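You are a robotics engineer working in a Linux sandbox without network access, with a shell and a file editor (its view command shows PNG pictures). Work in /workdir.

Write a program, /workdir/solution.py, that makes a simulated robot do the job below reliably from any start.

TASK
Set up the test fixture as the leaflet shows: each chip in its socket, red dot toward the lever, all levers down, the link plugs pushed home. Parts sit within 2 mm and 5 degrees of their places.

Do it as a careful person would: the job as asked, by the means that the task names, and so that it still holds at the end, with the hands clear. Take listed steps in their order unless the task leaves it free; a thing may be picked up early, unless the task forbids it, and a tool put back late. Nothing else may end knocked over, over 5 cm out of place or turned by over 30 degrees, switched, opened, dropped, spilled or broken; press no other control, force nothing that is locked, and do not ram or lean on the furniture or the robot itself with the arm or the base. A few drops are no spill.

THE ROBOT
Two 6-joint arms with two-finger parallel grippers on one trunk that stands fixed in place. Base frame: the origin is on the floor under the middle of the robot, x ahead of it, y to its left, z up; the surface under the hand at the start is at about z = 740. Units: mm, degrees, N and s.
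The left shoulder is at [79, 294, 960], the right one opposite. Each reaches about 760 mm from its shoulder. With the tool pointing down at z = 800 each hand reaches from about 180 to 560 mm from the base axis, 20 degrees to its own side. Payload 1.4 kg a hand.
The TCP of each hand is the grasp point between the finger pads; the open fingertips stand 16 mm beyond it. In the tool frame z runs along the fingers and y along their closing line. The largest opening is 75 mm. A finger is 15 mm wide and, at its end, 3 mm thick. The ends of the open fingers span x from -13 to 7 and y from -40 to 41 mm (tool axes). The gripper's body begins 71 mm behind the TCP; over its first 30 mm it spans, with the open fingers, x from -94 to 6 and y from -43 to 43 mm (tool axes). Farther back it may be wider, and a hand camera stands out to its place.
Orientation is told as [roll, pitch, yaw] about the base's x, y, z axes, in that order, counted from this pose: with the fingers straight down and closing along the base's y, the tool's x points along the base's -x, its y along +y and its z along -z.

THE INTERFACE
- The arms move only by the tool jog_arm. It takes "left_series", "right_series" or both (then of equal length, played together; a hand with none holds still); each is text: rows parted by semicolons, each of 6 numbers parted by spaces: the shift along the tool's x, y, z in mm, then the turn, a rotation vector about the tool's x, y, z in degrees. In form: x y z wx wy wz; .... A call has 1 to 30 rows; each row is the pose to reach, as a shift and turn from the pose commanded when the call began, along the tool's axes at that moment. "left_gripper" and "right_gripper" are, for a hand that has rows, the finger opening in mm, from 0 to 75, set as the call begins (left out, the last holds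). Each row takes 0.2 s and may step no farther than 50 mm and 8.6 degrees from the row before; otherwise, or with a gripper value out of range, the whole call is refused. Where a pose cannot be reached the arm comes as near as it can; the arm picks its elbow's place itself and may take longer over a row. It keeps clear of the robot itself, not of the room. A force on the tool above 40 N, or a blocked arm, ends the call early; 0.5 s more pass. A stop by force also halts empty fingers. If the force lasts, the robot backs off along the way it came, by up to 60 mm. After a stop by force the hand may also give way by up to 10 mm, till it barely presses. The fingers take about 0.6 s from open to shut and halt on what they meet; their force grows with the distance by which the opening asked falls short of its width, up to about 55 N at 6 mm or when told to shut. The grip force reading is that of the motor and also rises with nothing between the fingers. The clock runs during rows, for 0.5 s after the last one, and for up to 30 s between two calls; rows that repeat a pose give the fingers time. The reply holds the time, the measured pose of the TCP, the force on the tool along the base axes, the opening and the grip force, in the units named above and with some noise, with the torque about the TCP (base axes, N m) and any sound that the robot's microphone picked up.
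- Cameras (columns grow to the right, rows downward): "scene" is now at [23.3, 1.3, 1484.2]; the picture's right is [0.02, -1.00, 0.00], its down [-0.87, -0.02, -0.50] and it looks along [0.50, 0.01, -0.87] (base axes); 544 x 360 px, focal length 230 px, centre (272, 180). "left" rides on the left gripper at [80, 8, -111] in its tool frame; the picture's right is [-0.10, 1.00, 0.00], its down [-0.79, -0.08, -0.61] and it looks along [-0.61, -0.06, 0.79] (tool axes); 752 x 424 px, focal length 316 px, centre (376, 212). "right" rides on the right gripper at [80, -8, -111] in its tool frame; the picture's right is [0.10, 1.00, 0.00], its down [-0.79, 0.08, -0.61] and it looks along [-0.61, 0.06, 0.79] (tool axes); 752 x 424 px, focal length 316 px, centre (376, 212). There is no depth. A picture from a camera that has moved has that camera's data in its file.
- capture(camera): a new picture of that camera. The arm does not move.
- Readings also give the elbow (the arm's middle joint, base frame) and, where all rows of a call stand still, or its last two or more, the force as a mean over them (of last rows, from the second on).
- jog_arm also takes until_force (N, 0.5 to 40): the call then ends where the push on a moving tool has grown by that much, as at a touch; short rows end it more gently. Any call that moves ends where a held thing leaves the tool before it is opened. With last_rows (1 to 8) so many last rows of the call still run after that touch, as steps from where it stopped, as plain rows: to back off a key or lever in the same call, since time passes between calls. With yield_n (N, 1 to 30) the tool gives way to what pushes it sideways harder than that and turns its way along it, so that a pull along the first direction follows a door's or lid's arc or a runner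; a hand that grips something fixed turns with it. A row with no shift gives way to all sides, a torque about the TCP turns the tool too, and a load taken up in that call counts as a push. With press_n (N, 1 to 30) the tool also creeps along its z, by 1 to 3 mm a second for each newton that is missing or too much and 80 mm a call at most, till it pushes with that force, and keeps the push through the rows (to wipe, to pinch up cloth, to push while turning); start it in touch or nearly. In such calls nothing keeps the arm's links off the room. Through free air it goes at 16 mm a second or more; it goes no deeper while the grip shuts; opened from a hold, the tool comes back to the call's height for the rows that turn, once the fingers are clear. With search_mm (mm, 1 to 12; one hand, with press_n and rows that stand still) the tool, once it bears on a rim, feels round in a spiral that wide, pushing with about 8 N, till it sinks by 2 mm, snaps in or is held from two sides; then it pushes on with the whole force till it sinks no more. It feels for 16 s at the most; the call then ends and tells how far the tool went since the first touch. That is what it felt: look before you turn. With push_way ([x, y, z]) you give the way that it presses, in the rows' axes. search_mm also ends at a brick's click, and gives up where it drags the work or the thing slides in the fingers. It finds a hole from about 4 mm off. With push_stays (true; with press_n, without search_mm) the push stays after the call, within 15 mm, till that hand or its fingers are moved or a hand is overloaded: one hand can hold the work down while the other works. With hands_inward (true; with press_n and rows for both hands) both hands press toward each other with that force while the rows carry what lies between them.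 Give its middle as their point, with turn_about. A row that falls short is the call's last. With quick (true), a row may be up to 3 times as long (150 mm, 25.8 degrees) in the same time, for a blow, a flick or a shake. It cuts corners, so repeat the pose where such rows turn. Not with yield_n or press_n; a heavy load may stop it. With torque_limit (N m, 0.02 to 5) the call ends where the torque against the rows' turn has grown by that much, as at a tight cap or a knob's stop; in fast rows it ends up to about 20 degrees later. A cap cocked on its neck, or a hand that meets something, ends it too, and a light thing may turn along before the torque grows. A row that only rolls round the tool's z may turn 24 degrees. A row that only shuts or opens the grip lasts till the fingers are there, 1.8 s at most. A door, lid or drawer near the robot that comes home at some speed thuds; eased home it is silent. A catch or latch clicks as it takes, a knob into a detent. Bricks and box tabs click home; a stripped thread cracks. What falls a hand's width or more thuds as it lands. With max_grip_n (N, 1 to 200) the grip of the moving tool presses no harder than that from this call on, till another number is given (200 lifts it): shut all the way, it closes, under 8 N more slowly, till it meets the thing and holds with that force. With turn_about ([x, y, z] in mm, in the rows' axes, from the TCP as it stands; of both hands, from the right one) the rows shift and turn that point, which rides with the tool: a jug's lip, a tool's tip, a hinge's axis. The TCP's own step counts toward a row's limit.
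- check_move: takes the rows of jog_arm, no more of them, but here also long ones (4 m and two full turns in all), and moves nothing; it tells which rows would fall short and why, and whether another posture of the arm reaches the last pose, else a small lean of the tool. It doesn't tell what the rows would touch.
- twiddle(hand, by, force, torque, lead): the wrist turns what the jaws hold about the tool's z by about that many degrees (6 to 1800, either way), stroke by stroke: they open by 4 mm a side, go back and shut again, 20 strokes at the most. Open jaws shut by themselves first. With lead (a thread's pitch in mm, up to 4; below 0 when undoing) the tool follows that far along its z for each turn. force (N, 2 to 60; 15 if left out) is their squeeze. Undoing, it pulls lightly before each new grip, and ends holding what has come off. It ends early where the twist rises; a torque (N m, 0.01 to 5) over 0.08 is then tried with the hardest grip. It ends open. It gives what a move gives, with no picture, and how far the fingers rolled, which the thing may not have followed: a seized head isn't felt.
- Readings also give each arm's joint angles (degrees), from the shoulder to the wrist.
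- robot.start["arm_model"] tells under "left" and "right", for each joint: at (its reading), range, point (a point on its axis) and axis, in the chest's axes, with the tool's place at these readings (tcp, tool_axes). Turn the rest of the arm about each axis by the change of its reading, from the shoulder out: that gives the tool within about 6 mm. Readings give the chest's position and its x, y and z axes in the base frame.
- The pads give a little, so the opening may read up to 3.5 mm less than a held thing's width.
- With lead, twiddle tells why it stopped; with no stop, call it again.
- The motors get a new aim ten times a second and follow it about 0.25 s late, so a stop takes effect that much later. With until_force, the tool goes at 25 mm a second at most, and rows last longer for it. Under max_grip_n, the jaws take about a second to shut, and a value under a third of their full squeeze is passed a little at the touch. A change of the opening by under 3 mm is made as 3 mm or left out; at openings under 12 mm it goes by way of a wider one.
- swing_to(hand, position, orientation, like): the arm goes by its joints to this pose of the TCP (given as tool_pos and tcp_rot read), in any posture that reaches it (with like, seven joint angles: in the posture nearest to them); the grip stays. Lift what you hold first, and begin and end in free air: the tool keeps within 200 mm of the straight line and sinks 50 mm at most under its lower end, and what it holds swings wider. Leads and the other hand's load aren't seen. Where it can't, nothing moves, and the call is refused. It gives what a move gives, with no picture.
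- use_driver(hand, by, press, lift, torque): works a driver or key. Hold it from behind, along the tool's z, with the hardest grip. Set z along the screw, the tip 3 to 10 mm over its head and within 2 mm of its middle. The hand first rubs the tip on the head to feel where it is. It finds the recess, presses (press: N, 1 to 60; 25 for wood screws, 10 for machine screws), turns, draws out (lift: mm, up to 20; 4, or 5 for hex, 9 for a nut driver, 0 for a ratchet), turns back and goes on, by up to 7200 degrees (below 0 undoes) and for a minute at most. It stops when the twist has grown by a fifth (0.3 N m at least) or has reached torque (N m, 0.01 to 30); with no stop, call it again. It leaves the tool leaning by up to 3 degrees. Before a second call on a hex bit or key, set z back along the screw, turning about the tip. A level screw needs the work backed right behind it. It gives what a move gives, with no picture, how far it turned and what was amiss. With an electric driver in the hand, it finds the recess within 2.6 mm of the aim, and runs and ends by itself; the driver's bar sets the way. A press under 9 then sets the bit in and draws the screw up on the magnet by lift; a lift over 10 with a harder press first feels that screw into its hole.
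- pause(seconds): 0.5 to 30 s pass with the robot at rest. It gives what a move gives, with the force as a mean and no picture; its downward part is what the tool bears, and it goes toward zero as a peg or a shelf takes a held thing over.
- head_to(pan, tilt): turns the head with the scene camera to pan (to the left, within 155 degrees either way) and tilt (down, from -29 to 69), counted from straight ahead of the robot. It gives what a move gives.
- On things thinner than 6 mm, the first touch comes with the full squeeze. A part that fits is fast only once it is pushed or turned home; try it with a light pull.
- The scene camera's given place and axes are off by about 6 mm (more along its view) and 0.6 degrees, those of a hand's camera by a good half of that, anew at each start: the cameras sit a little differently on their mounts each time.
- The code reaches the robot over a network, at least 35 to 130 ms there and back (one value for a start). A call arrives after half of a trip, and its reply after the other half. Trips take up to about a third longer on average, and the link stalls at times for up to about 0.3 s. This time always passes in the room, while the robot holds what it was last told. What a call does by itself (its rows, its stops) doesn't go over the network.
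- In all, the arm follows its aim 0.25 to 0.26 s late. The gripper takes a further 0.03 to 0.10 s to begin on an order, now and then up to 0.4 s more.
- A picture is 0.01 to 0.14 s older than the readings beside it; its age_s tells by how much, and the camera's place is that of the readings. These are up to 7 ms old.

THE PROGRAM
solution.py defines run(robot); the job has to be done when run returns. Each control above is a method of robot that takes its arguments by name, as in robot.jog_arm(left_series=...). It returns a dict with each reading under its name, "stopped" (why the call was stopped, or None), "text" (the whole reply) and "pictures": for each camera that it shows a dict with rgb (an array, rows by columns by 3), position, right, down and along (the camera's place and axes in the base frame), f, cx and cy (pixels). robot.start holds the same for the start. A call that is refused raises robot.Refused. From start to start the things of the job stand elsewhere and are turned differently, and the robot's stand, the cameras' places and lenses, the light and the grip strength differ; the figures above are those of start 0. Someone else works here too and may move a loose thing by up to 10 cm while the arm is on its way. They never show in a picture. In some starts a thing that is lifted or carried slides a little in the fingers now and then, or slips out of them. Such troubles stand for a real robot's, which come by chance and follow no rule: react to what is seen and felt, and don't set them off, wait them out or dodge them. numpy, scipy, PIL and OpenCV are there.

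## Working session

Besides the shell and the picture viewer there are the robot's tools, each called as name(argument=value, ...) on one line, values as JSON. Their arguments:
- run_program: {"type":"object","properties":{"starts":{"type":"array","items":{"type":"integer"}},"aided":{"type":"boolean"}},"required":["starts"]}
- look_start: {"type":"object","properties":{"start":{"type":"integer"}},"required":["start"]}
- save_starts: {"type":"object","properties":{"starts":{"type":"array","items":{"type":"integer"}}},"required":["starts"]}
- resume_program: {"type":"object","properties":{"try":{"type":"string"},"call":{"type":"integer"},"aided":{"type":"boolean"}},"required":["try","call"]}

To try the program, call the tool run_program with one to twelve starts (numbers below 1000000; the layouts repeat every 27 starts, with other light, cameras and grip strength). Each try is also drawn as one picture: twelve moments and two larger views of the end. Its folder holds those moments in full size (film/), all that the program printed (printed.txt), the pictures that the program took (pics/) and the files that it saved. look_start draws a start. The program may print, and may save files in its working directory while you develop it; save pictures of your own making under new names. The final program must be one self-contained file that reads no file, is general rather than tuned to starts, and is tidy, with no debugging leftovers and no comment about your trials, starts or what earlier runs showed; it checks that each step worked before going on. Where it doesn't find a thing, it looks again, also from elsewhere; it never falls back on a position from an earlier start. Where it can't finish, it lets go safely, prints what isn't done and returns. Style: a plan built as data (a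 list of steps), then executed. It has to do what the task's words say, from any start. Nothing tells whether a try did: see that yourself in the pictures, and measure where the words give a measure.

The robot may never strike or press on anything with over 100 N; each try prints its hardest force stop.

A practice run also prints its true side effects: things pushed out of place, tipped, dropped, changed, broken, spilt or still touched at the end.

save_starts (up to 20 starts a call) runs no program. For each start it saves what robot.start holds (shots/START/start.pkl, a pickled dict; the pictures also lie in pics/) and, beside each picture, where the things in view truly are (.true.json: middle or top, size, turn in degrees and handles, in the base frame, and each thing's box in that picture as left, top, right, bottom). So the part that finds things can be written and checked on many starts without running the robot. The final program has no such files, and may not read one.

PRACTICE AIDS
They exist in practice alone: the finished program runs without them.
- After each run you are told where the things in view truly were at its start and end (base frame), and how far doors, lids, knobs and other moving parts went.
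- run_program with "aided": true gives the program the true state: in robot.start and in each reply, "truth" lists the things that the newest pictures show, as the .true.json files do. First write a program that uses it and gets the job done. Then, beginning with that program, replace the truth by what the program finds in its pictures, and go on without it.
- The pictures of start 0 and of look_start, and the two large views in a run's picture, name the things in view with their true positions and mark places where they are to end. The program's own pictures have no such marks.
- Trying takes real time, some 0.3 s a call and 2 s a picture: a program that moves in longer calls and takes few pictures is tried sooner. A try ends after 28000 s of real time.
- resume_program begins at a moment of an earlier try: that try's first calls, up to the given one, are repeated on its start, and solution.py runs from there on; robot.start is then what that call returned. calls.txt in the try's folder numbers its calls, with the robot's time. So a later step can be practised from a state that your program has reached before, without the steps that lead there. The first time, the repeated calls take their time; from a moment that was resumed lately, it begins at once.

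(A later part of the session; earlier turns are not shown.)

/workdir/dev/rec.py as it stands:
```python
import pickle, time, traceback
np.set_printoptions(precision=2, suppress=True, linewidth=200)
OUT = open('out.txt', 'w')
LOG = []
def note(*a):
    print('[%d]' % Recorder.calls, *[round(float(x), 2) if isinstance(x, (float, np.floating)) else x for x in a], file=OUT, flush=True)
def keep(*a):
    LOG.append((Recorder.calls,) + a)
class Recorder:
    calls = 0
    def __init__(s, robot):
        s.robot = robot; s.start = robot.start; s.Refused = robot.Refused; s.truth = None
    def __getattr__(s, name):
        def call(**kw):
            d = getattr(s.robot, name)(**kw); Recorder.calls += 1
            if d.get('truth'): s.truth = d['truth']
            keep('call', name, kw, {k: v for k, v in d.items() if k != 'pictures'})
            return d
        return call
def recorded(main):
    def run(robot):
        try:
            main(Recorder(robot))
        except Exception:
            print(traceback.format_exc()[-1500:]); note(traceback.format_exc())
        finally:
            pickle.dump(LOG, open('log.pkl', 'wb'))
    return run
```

```bash
cd /workdir && grep -v "sight\|  lever" runs/016_start3/out.txt | sed -n 4,70p | cut -c1-140; python3 dev/stiff.py 016_start3
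```

```text
[32]   settled 1 [-0.09 -0.17  0.71  0.04 -0.08  0.19]
[33] gripped 6.2
[35] 0 left F 4 angle 4.07 r 20.67 y 0.01 seen None [ 2.2  0.6 -0.6] [0.08 0.39 0.32] 6.2
[37] 0 left F 4 angle 4.04 r 20.61 y -0.05 seen None [ 6.8 -1.2  0.9] [0.04 0.35 0.16] 6.2
[39] 0 left F 6 angle 4.1 r 20.6 y -0.05 seen None [ 6.8 -1.5  0.8] [0.04 0.32 0.13] 6.2
[41] 0 left F 8 angle 4.1 r 20.55 y -0.08 seen None [ 8.3 -1.5  2.2] [0.06 0.29 0.05] 6.2
[43] 0 left F 10 angle 4.33 r 20.59 y -0.06 seen None [10.   0.   3.2] [0.05 0.3  0.01] 6.2
[45] 0 left F 12 angle 14.72 r 20.98 y -0.02 seen None [10.  -0.4  3.7] [-0.13  0.91  0.24] 6.2
[47] 0 left F 12 angle 42.85 r 22.4 y -0.06 seen None [ 9.3 -0.8  5.3] [-0.24  2.14  0.46] 6.5
[49] 0 left F 12 angle 75.1 r 25.28 y -0.15 seen None [5.8 0.1 7.2] [-0.03  2.32  0.28] 6.2
[51] 0 left F 12 angle 94.49 r 26.75 y -0.15 seen None [ 2.  -0.2 10. ] [ 0.17  1.45 -0.06] 6.5
[56] [0.06 0.   0.4  0.09]
[65]   settled 3 [ 1.06 -0.01  0.99  0.46 -0.09  0.02]
[66] gripped 6.0
[68] 3 right F 4 angle 0.5 r 21.52 y -0.08 seen None [2.7 0.2 1.3] [ 0.3  -0.21 -0.25] 6.0
[70] 3 right F 6 angle 0.5 r 21.5 y -0.07 seen None [ 4.5 -0.6 -0.3] [ 0.33 -0.18 -0.07] 6.0
[72] 3 right F 8 angle 0.61 r 21.51 y -0.06 seen None [9.7 0.9 1.3] [ 0.33 -0.17 -0.02] 6.0
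[74] 3 right F 10 angle 0.68 r 21.51 y -0.07 seen None [10.4  0.   2.2] [ 0.33 -0.16  0.01] 6.0
[76] 3 right F 12 angle 0.77 r 21.51 y -0.07 seen None [11.3 -1.   2.2] [ 0.34 -0.14  0.04] 6.0
[78] 3 right F 14 angle 1.17 r 21.5 y -0.07 seen None [13.3  0.1  4.5] [ 0.31 -0.09 -0.05] 6.0
[80] 3 right F 16 angle 24.57 r 21.81 y -0.08 seen None [12.9  0.5  4.2] [ 0.31  1.6  -0.62] 6.0
[82] 3 right F 16 angle 67.99 r 24.07 y -0.1 seen None [11.9  0.8  8. ] [ 0.49  2.76 -0.71] 6.0
[84] 3 right F 16 angle 92.87 r 25.71 y -0.06 seen None [ 4.3  1.7 13.2] [ 0.24  1.05 -0.12] 6.2
[89] [ 0.06 -0.08  0.48 -0.09]
[94]   settled 0 [ 0.14  0.18 -0.25 -0.15  0.07 -0.21]
[95] gripped 6.0
[97] 5 right F 4 angle 1.69 r 21.62 y -0.05 seen None [ 1.2 -0.3  0.7] [-0.36 -0.02  0.03] 6.0
[99] 5 right F 6 angle 1.67 r 21.59 y -0.05 seen None [ 4.8 -0.5  0.8] [-0.29 -0.02  0.3 ] 6.0
[101] 5 right F 8 angle 1.76 r 21.6 y -0.05 seen None [ 6.5 -1.7  1.8] [-0.27  0.01  0.3 ] 6.0
[103] 5 right F 10 angle 1.91 r 21.6 y -0.04 seen None [ 9.4 -1.   2.1] [-0.25  0.03  0.2 ] 6.0
[105] 5 right F 12 angle 5.59 r 21.61 y -0.03 seen None [ 9.7 -0.3  4.1] [-0.1   0.31  0.18] 6.0
[107] 5 right F 12 angle 7.17 r 21.65 y -0.03 seen None [11.  -0.6  5.1] [-0.02  0.37  0.16] 6.0
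[109] 5 right F 14 angle 48.47 r 23.27 y -0.05 seen None [10.1  1.2  3.5] [ 0.14  3.02 -0.21] 6.0
[111] 5 right F 14 angle 84.46 r 25.51 y -0.03 seen None [9.7 1.2 8.6] [ 0.1   2.5  -0.14] 6.2
[113] 5 right F 14 angle 95.9 r 26.05 y -0.03 seen None [ 1.5  0.3 14.3] [-0.26  0.89  0.04] 6.2
[118] [ 0.09 -0.09  0.49 -0.11]
016_start3 left 24 K [1.19 1.23 1.34 0.19 0.17 0.08] off [ 0.03  0.21 -0.16  0.01 -0.   -0.  ] res [0.22 0.75 0.42 0.43 0.09 0.05] range [ 2.14  4.29  3.93 14.41  6.49  0.95]
016_start3 right 40 K [1.31 1.36 1.38 0.17 0.17 0.09] off [ 0.04  0.05 -0.07 -0.01 -0.03  0.01] res [0.28 0.61 0.53 0.38 0.11 0.04] range [ 2.53  5.56  4.8  19.3   7.72  0.57]
```

```bash
cd /workdir && ls . src dev exp && wc -l src/*.py && cat build.py && cat src/10_geometry.py src/20_kinematics.py
```

```text
.:
build.py
dev
exp
pics
runs
shots
solution.py
src
start0
truth.py
v

dev:
C0.pkl
ba.py
base.py
bc.py
data.py
ef.py
grip.pkl
hand.py
jl.py
kin.py
layout.py
lib.py
m1.py
m2.py
m3.py
m4.py
m5.py
m6.py
m7.py
m8.py
m9.py
mont.py
rec.py
rows.pkl
show.py
stiff.py
t1.py
t2.py
td.py
viz.py

exp:
a0.py
c1.py
e1.py
e2.py
e3.py
e4.py
e5.py
l1.py

src:
10_geometry.py
20_kinematics.py
30_vision.py
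35_shapes.py
37_things.py
40_arm.py
50_bench.py
60_handling.py
70_chips.py
75_levers.py
   72 src/10_geometry.py
   58 src/20_kinematics.py
  190 src/30_vision.py
  108 src/35_shapes.py
  111 src/37_things.py
  189 src/40_arm.py
  255 src/50_bench.py
  159 src/60_handling.py
   49 src/70_chips.py
   39 src/75_levers.py
 1230 total
import sys, glob, re
arg = sys.argv[1] if len(sys.argv) > 1 else None
src = ''.join(open(f).read() for f in sorted(glob.glob('/workdir/src/*.py')))
if arg == 'final':
    out = ''.join(l for l in src.splitlines(True) if not l.rstrip().endswith('#dev'))
else:
    out = src + '\n' + open('/workdir/dev/rec.py').read() + '\n' + (open(arg).read() if arg else '') + '\nrun = recorded(run)\n'
open('/workdir/solution.py', 'w').write(out)
open('/workdir/dev/lib.py', 'w').write(src + '\nnp.set_printoptions(precision=2, suppress=True, linewidth=200)\ndef note(*a): pass\ndef keep(*a): pass\n')
compile(out, 'solution.py', 'exec'); print('built', len(out.splitlines()), 'lines')
import cv2
import numpy as np
from scipy.optimize import least_squares
from scipy.spatial.transform import Rotation

# ---------------------------------------------------------------- geometry (mm, degrees)

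inv = np.linalg.inv
norm = np.linalg.norm
DOWN = np.diag([-1., 1., -1., 1.])      # tool axes with the fingers straight down
TABLE = 740.


def pose(shift=(0, 0, 0), turn=(0, 0, 0)):
    """Rigid transform(s) from a shift and a rotation vector."""
    shift, turn = np.broadcast_arrays(np.asarray(shift, float), np.asarray(turn, float))
    M = np.zeros(shift.shape[:-1] + (4, 4))
    M[..., :3, :3] = Rotation.from_rotvec(np.radians(turn).reshape(-1, 3)).as_matrix().reshape(M.shape[:-2] + (3, 3))
    M[..., :3, 3], M[..., 3, 3] = shift, 1
    return M


def parts(M):
    """Shift and rotation vector of transform(s), as six numbers."""
    turn = Rotation.from_matrix(M[..., :3, :3].reshape(-1, 3, 3)).as_rotvec().reshape(M.shape[:-2] + (3,))
    return np.concatenate([M[..., :3, 3], np.degrees(turn)], -1)


def spin(axis, degrees):
    """Rotation(s) about one coordinate axis."""
    a = np.radians(degrees)
    M = np.zeros(np.shape(a) + (4, 4))
    i, j = (axis + 1) % 3, (axis + 2) % 3
    M[..., axis, axis] = M[..., 3, 3] = 1
    M[..., i, i] = M[..., j, j] = np.cos(a)
    M[..., j, i] = np.sin(a)
    M[..., i, j] = -np.sin(a)
    return M


def shift(x=0., y=0., z=0.):
    M = np.eye(4)
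    M[:3, 3] = x, y, z
    return M


def level(x, y, z, yaw):
    return shift(x, y, z) @ spin(2, yaw)


def heading(M):
    return np.degrees(np.arctan2(M[..., 1, 0], M[..., 0, 0]))


def wrap(degrees):
    return (degrees + 180) % 360 - 180


def carry(M, points):
    return np.asarray(points, float) @ np.swapaxes(M[..., :3, :3], -1, -2) + M[..., None, :3, 3]


def unit(v):
    return v / (norm(v, axis=-1, keepdims=True) + 1e-9)


def between(A, B, count):
    """Poses on the straight way from A (left out) to B."""
    d = parts(inv(A) @ B) * np.arange(1, count + 1)[:, None] / count
    return A @ pose(d[:, :3], d[:, 3:])


# ---------------------------------------------------------------- kinematics of one arm

SIDES = {'left': -1., 'right': 1.}
UPPER, FORE, BEND = 264., np.hypot(60, 245), np.arctan2(60, 245)
LOWEST = np.array([-140, -80, 19, -83, 8, -113.])
HIGHEST = np.array([165, 112, 168, 83, 172, 113.])


def link_frames(s, q):
    """Frames of the six joints and of the TCP; s is the arm's entry in SIDES."""
    frames = [shift(60, -300 * s, 960) @ spin(2, s * q[..., 0])]
    for place, axis, angle in (((20, 0, 0), 1, q[..., 1]), ((0, 0, 264), 1, q[..., 2]), ((-60, 0, 245), 1, q[..., 3]),
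                               ((0, 0, 74), 0, s * (q[..., 4] - 90)), ((0, 0, 0), 2, s * q[..., 5])):
        frames.append(frames[-1] @ shift(*place) @ spin(axis, angle))
    return frames + [frames[-1] @ shift(44, 0, 166.25)]


def forward(s, q):
    return link_frames(s, q)[-1]


def backward(s, G):
    """Joint angles for TCP pose(s); beyond reach the elbow angle falls below its limit."""
    R = G[..., :3, :3]
    wrist = G[..., :3, 3] - 44 * R[..., 0] - 166.25 * R[..., 2] - [60, -300 * s, 960]
    azimuth = np.arctan2(wrist[..., 1], wrist[..., 0])
    A = spin(2, -np.degrees(azimuth))[..., :3, :3] @ R
    pitch = np.arctan2(A[..., 0, 2], A[..., 2, 2]) % (2 * np.pi)
    across = A[..., 0, :] * np.cos(pitch)[..., None] - A[..., 2, :] * np.sin(pitch)[..., None]
    out = np.hypot(wrist[..., 0], wrist[..., 1]) - 20 - 74 * np.sin(pitch)
    up = wrist[..., 2] - 74 * np.cos(pitch)
    bend = np.arccos(np.clip((out ** 2 + up ** 2 - UPPER ** 2 - FORE ** 2) / (2 * UPPER * FORE), -1, 1))
    lean = np.arctan2(out, up) - np.arctan2(FORE * np.sin(bend), UPPER + FORE * np.cos(bend))
    return np.degrees(np.stack([s * azimuth, lean, bend + BEND, pitch - lean - bend - BEND,
                                np.arccos(np.clip(s * A[..., 1, 2], -1, 1)),
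                                s * np.arctan2(-across[..., 1], across[..., 0])], -1))


def gravity_torques(s, q):
    """Torque (N m) of the arm's own weight about each joint."""
    frames = link_frames(s, q)
    axes = [s * frames[0][..., :3, 2], frames[1][..., :3, 1], frames[2][..., :3, 1], frames[3][..., :3, 1],
            s * frames[4][..., :3, 0], s * frames[5][..., :3, 2]]
    links = ((0, (0, 0, 0)), (1.47, (0, 0, 132)), (.98, (-50, 0, 120)), (.47, (0, 0, 50)), (.4, (0, 0, 10)),
             (.7, (0, 0, 70)))
    torques, mass, moment = [], 0, 0
    for frame, axis, (kg, middle) in list(zip(frames, axes, links))[::-1]:
        mass, moment = mass + kg, moment + kg * (frame @ np.r_[middle, 1])[..., :3]
        lever = moment - mass * frame[..., :3, 3]
        torques.append(9.81e-3 * (axis[..., 1] * lever[..., 0] - axis[..., 0] * lever[..., 1]))
    return np.stack(torques[::-1], -1)


def joint_room(q):
    """Degrees left to the nearest joint limit."""
    return np.minimum(q - LOWEST, HIGHEST - q).min(-1)
```

```bash
cd /workdir && cat src/30_vision.py src/35_shapes.py
```

```text
# ---------------------------------------------------------------- fitting outlines to pictures
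# An outline is an array of rows: a point, the edge's direction (the inside lies to its left), and
# the change of colour from the outside to the inside.

class View:
    """A picture and its camera's pose. cover lists convex bodies that hide part of it; glow tells
    by how many pixels bright areas spread into dark ones at full contrast."""

    def __init__(self, picture, camera, cover=(), glow=.8):
        self.rgb = picture['rgb'].astype(np.float32)
        self.soft = cv2.GaussianBlur(self.rgb, (0, 0), .6)
        self.f, self.centre = picture['f'], np.array([picture['cx'] - .5, picture['cy'] - .5])
        self.camera, self.glow = camera, glow
        self.open = np.zeros(self.rgb.shape[:2], np.uint8)
        self.open[4:-4, 4:-4] = 1
        for corners in cover:
            self.hide(corners)

    def hide(self, corners):
        hull = cv2.convexHull(np.clip(np.rint(self.pixels(corners)), -9999, 9999).astype(np.int32))
        cv2.fillConvexPoly(self.open, hull, 0)
        cv2.polylines(self.open, [hull], True, 0, 5)

    def project(self, Q):
        return Q[..., :2] / np.maximum(Q[..., 2:], 1.) * self.f + self.centre

    def pixels(self, points):
        return self.project(carry(inv(self.camera), points))

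    def on_level(self, pixels, z):
        """Where the rays of these pixels come down to height z."""
        pixels = np.asarray(pixels, float)
        rays = np.concatenate([(pixels - self.centre) / self.f, np.ones(pixels.shape[:-1] + (1,))], -1)
        rays = rays @ self.camera[:3, :3].T
        return self.camera[:3, 3] + rays * (z - self.camera[2, 3]) / np.minimum(rays[..., 2:], -1e-3)

    def sees(self, points):
        return nearest(self.open, self.pixels(points)) > 0

    def colour(self, points):
        """Median colour of those points that are in sight, or None."""
        seen = self.sees(points)
        return np.median(nearest(self.soft, self.pixels(points)[seen]), 0) if seen.any() else None

    def edges(self, X, outline):
        """Pixels and inward normals of an outline at the pose(s) X."""
        M = inv(self.camera) @ X
        at = self.project(carry(M, outline[:, :3]))
        along = unit(self.project(carry(M, outline[:, :3] + .1 * outline[:, 3:6])) - at)
        return at, along[..., ::-1] * [1, -1]


def nearest(image, pixels):
    at = np.clip(np.rint(pixels), 0, [image.shape[1] - 1, image.shape[0] - 1]).astype(int)
    return image[at[..., 1], at[..., 0]]


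def blobs(mask, least):
    """Pixel lists of a mask's connected parts, the largest first."""
    count, labels, stats, _ = cv2.connectedComponentsWithStats(mask.astype(np.uint8))
    found = []
    for k in 1 + np.argsort(-stats[1:, 4]):
        x, y, w, h, area = stats[k]
        if area >= least:
            found.append(np.argwhere(labels[y:y + h, x:x + w] == k)[:, ::-1] + [x, y])
    return found


def sample(image, pixels):
    grid = pixels.astype(np.float32).reshape(len(pixels), -1, 2)
    return cv2.remap(image, grid, None, cv2.INTER_LINEAR, borderMode=cv2.BORDER_REPLICATE).reshape(
        pixels.shape[:-1] + image.shape[2:])


def edge(a, b, change, step=3., trim=1.):
    a, b = np.array(a, float), np.array(b, float)
    length = norm(b - a)
    count = max(1, round((length - 2 * trim) / step))
    at = trim + (np.arange(count) + .5) * (length - 2 * trim) / count
    return np.c_[a + at[:, None] * unit(b - a), np.tile(np.r_[unit(b - a), unit(np.array(change, float))], (count, 1))]


def rectangle(x, y, z, half_x, half_y, change, step=3., trim=1., sides=(0, 1, 2, 3)):
    c = [(x + i * half_x, y + j * half_y, z) for i, j in ((-1, -1), (1, -1), (1, 1), (-1, 1), (-1, -1))]
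    return np.vstack([edge(c[k], c[k + 1], change, step, trim) for k in sides])


def circle(x, y, z, radius, change, count=8):
    a = np.arange(count) * 2 * np.pi / count
    return np.c_[x + radius * np.cos(a), y + radius * np.sin(a), np.full(count, z), -np.sin(a), np.cos(a), 0 * a,
                 np.tile(unit(np.array(change, float)), (count, 1))]


def box(low, high):
    return np.array([(x, y, z) for x in (low[0], high[0]) for y in (low[1], high[1]) for z in (low[2], high[2])], float)


def behind(eye, points, low, high):
    """Which points the box hides from the eye."""
    way = points - eye
    way = np.where(abs(way) < 1e-9, 1e-9, way)
    a, b = (np.array(low) - eye) / way, (np.array(high) - eye) / way
    enter, leave = np.minimum(a, b).max(1), np.maximum(a, b).min(1)
    return (enter < leave) & (enter < 1 - .6 / norm(way, axis=1)) & (leave > 0)


def in_sight(view, shape, X):
    """The part of a shape's outline that the view shows; a shape maps an eye's place to an outline."""
    outline = shape((inv(X) @ view.camera)[:3, 3])
    return outline[view.sees(carry(X, outline[:, :3]))]


def grid(*ranges):
    """All combinations of (reach, step) ranges about zero."""
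    axes = [np.arange(-round(reach / step), round(reach / step) + 1) * step for reach, step in ranges]
    return np.stack(np.meshgrid(*axes, indexing='ij'), -1).reshape(-1, len(axes))


def match(view, outline, poses, blur, limit=30.):
    """How well the picture's edges agree with an outline at each of many poses."""
    image = cv2.GaussianBlur(view.rgb, (0, 0), blur)
    slopes = np.dstack([cv2.Sobel(image, -1, 1, 0), cv2.Sobel(image, -1, 0, 1)]) * (blur / 3.2) * view.open[..., None]
    scores = []
    for some in np.array_split(poses, 1 + len(poses) * len(outline) // 200000):
        at, inward = view.edges(some, outline)
        slope = np.einsum('pnkc,nc->pnk', nearest(slopes, at).reshape(at.shape[:2] + (2, 3)), outline[:, 6:9])
        scores.append(np.clip((slope * inward).sum(-1), -limit, limit).mean(1))
    return np.concatenate(scores)


def trace(view, X, outline, reach, adapt=False):
    """For each row the strongest fitting edge within reach pixels: its place, normal, weight and
    contrast. With adapt, the change of colour is taken from the picture itself."""
    at, inward = view.edges(X, outline)
    steps = np.arange(-reach - 1, reach + 1.01, .5)
    strip = (at[:, None, None] + steps[:, None, None] * inward[:, None, None]
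             + np.array([-1, 0, 1.])[:, None] * (inward[:, ::-1] * [1, -1])[:, None, None])
    profile, change = sample(view.soft, strip).mean(2), outline[:, 6:9]
    if adapt:
        change = unit(profile[:, -3:].mean(1) - profile[:, :3].mean(1) + 20 * change)
    slope = np.einsum('nsc,nc->ns', profile[:, 2:] - profile[:, :-2], change)
    middle, steps = slope[:, 1:-1], steps[2:-2]
    peaks = (middle >= slope[:, :-2]) & (middle > slope[:, 2:]) & (middle > 4)
    merit = np.where(peaks, middle * np.exp(-.5 * (steps / (.7 * reach)) ** 2), 0)
    best, rows = merit.argmax(1), np.arange(len(outline))
    a, b, c = slope[rows, best], slope[rows, best + 1], slope[rows, best + 2]
    found = merit[rows, best] > 0
    outside, inside = (profile[rows, np.clip(best + 2 + k, 0, len(steps) + 3)] for k in (-3, 3))
    shares = np.maximum((inside - outside) * change, 1e-3)
    contrast = (shares * (inside - outside) / (inside + outside + 1)).sum(1) / shares.sum(1)
    off = found * (steps[best] + .25 * (a - c) / np.minimum(a - 2 * b + c, -1e-6) + view.glow * contrast)
    return at + off[:, None] * inward, inward, found * np.minimum(b / 20, 1), contrast


class Fit:
    """A shape fitted to views, beginning at start. It is expected at the pose guess, give or take
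    doubt (three shifts, three turns) along the axes of the frame about. Gives the pose, the share
    and the number of outline rows that agree, and what the pictures tell in that frame. The edges
    of a small thing count for less, and may stand against any background."""

    def __init__(self, views, shape, guess, doubt, about=None, start=None, reaches=(8, 6, 4, 3, 2), small=True):
        about = guess if about is None else about
        local = inv(about) @ guess
        change = np.eye(4) if start is None else inv(about) @ start @ inv(local)
        prior = 1 / np.array(doubt, float) ** 2
        self.pose, self.share, self.count, self.information = guess, 0., 0, np.zeros((6, 6))
        for reach in reaches:
            X = about @ change @ local
            outlines = [(view, in_sight(view, shape, X)) for view in views]
            traces = [(view, rows[:, :3], *trace(view, X, rows, reach, small and reach < 3)) for view, rows in outlines if len(rows) >= 8]
            if not traces:
                return
            for _ in range(4):
                miss, J, weight, contrast = map(np.concatenate, zip(*(self.misses(about, change @ local, *each) for each in traces)))
                W = weight / (1 + (miss / (.4 * reach)) ** 2) ** 2 / (2. if small else .7) ** 2
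                information = J.T @ (J * W[:, None])
                step = -np.linalg.solve(information + np.diag(prior), J.T @ (W * miss) + prior * parts(change))
                change = pose(step[:3], step[3:]) @ change
        agree = (weight > .3) & (abs(miss) < 1)
        self.pose, self.share, self.count, self.information = about @ change @ local, agree.mean(), agree.sum(), information
        self.glow = views[0].glow + (W * miss * contrast).sum() / ((W * contrast ** 2).sum() + 30)

    @staticmethod
    def misses(about, X, view, points, target, inward, weight, contrast):
        seen, P = inv(view.camera) @ about, carry(X, points)
        Q = carry(seen, P)
        pull = np.c_[inward, -(inward * Q[:, :2]).sum(1) / Q[:, 2]] * view.f / Q[:, 2:] @ seen[:3, :3]
        return ((view.project(Q) - target) * inward).sum(1), np.c_[pull, np.radians(np.cross(P, pull))], weight, contrast


# ---------------------------------------------------------------- shapes
# Fixture frame: the middle of the board's top, x from the levers to the jacks, y along the row.

BOARD = 773.6
STATIONS = 125. - 50 * np.arange(6)
SOCKET_X, SOCKET_TOP, JACK_X = -25.6, 11., 55.
PADS = {0: (1, 0, .2), 2: (1, .6, .3), 3: (.3, .1, 1), 5: (1, .6, 1)}
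BRIGHTER, DARKER = (1, 1, 1), (-1, -1, -1)


def board_features():
    rows = []
    for k, y in enumerate(STATIONS):
        if k in PADS:
            rows.append(rectangle(JACK_X, y, 0, 11.3, 20.2, PADS[k], 3, 2))
        rows += [circle(JACK_X, y + side * 9.5, .4, 2.3, DARKER) for side in (-1, 1)]
        rows.append(rectangle(-71, y + 4.5, 0, 5.2, 6.8, (1, .4, 1), 3, 1.5))
        rows.append(rectangle(-28.15, y, SOCKET_TOP, 32.7, 11.3, BRIGHTER, 4, 2))
    return np.vstack(rows)


BOARD_FEATURES = board_features()


def fixture_shape(eye, extras=()):
    """extras: boxes (low, high) of what else stands on the board."""
    faces_eye = eye[1] < -156, eye[0] > 81, eye[1] > 156, eye[0] < -81
    outline = np.vstack([BOARD_FEATURES] + [rectangle(0, 0, -1.6 * shown, 81, 156, (-.5, 0, -1) if k == 1 else (-1, -.5, -1), 5, 12, [k])
                                            for k, shown in enumerate(faces_eye)])
    sockets = [((-60.5, y - 11, 0), (4.2, y + 11, SOCKET_TOP - .3)) for y in STATIONS]
    return outline[~np.any([behind(eye, outline[:, :3], low, high) for low, high in sockets + list(extras)], 0)]


# Tool frame; y counts from the finger's pad.
FINGER_EDGE = np.array([(-43.47, 1.9, -26.79), (-28.33, .89, -9.8), (-17.98, .18, 1.57), (-5.29, .12, 15.36), (5.01, .18, 15.59),
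                        (5.98, 2.54, 15.39), (5.85, 7.48, -11.72), (6.01, 14.59, -29.02), (5.96, 21.96, -46.45)])
FINGER_SLICES = ((15.6, -5.3, 2.6), (-11.7, -30, 7.5), (-38, -60, 18), (-47, -95, 23), (-63, -95, 23))     # z, rear x, thickness
BODY = box((-94, -44, -125), (7, 44, -62))
CAMERA = box((-12.5, -12.5, -25), (12.5, 12.5, 0))


def finger_outline(opening):
    rows = []
    for side in (1, -1):
        corners = (FINGER_EDGE + [0, opening / 2, 0]) * [1, side, 1]
        corners = corners[::-side]
        rows += [edge(a, b, DARKER, 2.5, .15 * norm(b - a)) for a, b in zip(corners, corners[1:])]
    return np.vstack(rows)


def gripper_parts(opening):
    """Convex parts of the fingers and the gripper's body."""
    return [np.array([(x, side * (opening / 2 + y), z) for z, rear, thick in pair for x in (rear, 6) for y in (0, thick)])
            for pair in zip(FINGER_SLICES, FINGER_SLICES[1:]) for side in (1, -1)] + [BODY]


# Chip frame: the middle of its top, the red dot toward -x.
CHIP_LENGTH, CHIP_WIDTH, CHIP_HEIGHT, DOT_X = 50.7, 15.4, 8., -18.7
CHIP_LOOKS = {'white': ((1, .5, .5), (0, -.3, -1), (0, -1, -1)),      # colour change at the rim, the lid and the dot
              'purple': ((1, -.3, .3), (.5, 1, -.2), (1, 0, -.7)),
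              'grey': ((1, .1, .1), (1, 1, 1), (1, -.5, -.5))}


def chip_shape(colour):
    rim, lid, dot = CHIP_LOOKS[colour]
    a, b = CHIP_LENGTH / 2, CHIP_WIDTH / 2
    top = np.vstack([rectangle(0, 0, 0, a, b, rim, 2.5, 1, (0, 2)), rectangle(0, 0, .35, 6.3, 5.8, lid, 2),
                     circle(DOT_X, 0, 0, 2.9, dot, 12)])

    def shape(eye):
        far, near = -2.8 * (eye[0] > a), -2.8 * (eye[0] < -a)
        return np.vstack([top, edge((a, -b, far), (a, b, far), rim, 1.5), edge((-a, b, near), (-a, 2, near), rim, 1.5),
                          edge((-a, -2, near), (-a, -b, near), rim, 1.5)])
    return shape


# Plug frame: the middle of the face with the pins, which point along -z and stand apart in y.
PLUG_THICK, PLUG_WIDE, PLUG_TALL, PIN_LENGTH, PIN_Y, ROUNDING = 13., 30., 26., 16., 9.5, 2.5
PLUG_LOOKS = {'red': (1, -.6, -.6), 'yellow': (1, .4, -1), 'blue': (-1, -.6, 1), 'white': (1, .6, .3)}


def plug_shape(colour):
    middle = np.array([0, 0, PLUG_TALL / 2])
    core = np.array([PLUG_THICK, PLUG_WIDE, PLUG_TALL]) / 2 - ROUNDING

    def rim(a, b, radius, side, eye, change, step):
        """The edge in sight of a rod from a to b, on one side of it."""
        outward = side * unit(np.cross(b - a, eye - (a + b) / 2))
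        return outward, edge(*(np.array([a, b])[::side] + radius * outward), change, step, .3)

    def shape(eye):
        body, pins = [], []
        for axis in range(3):
            along = np.eye(3)[axis] * core
            for corner in box(-core, core)[box(-core, core)[:, axis] > 0] - along:
                for side in (1, -1):
                    outward, rows = rim(middle + corner - along, middle + corner + along, ROUNDING, side, eye, PLUG_LOOKS[colour], 2)
                    if (outward * corner > -1e-6).all():
                        body.append(rows)
        for y in (-PIN_Y, PIN_Y):
            pins += [rim(np.array([0, y, -1.]), np.array([0, y, -13.]), 1.8, side, eye, (1, .5, .3), 2)[1] for side in (1, -1)]
        body, pins = np.vstack(body), np.vstack(pins)
        for y in (-PIN_Y, PIN_Y):
            body = body[~behind(eye, body[:, :3], (-2.5, y - 2.5, -PIN_LENGTH), (2.5, y + 2.5, 0))]
        return np.vstack([body, pins[~behind(eye, pins[:, :3], middle - core - ROUNDING, middle + core + ROUNDING)]])
    return shape
```

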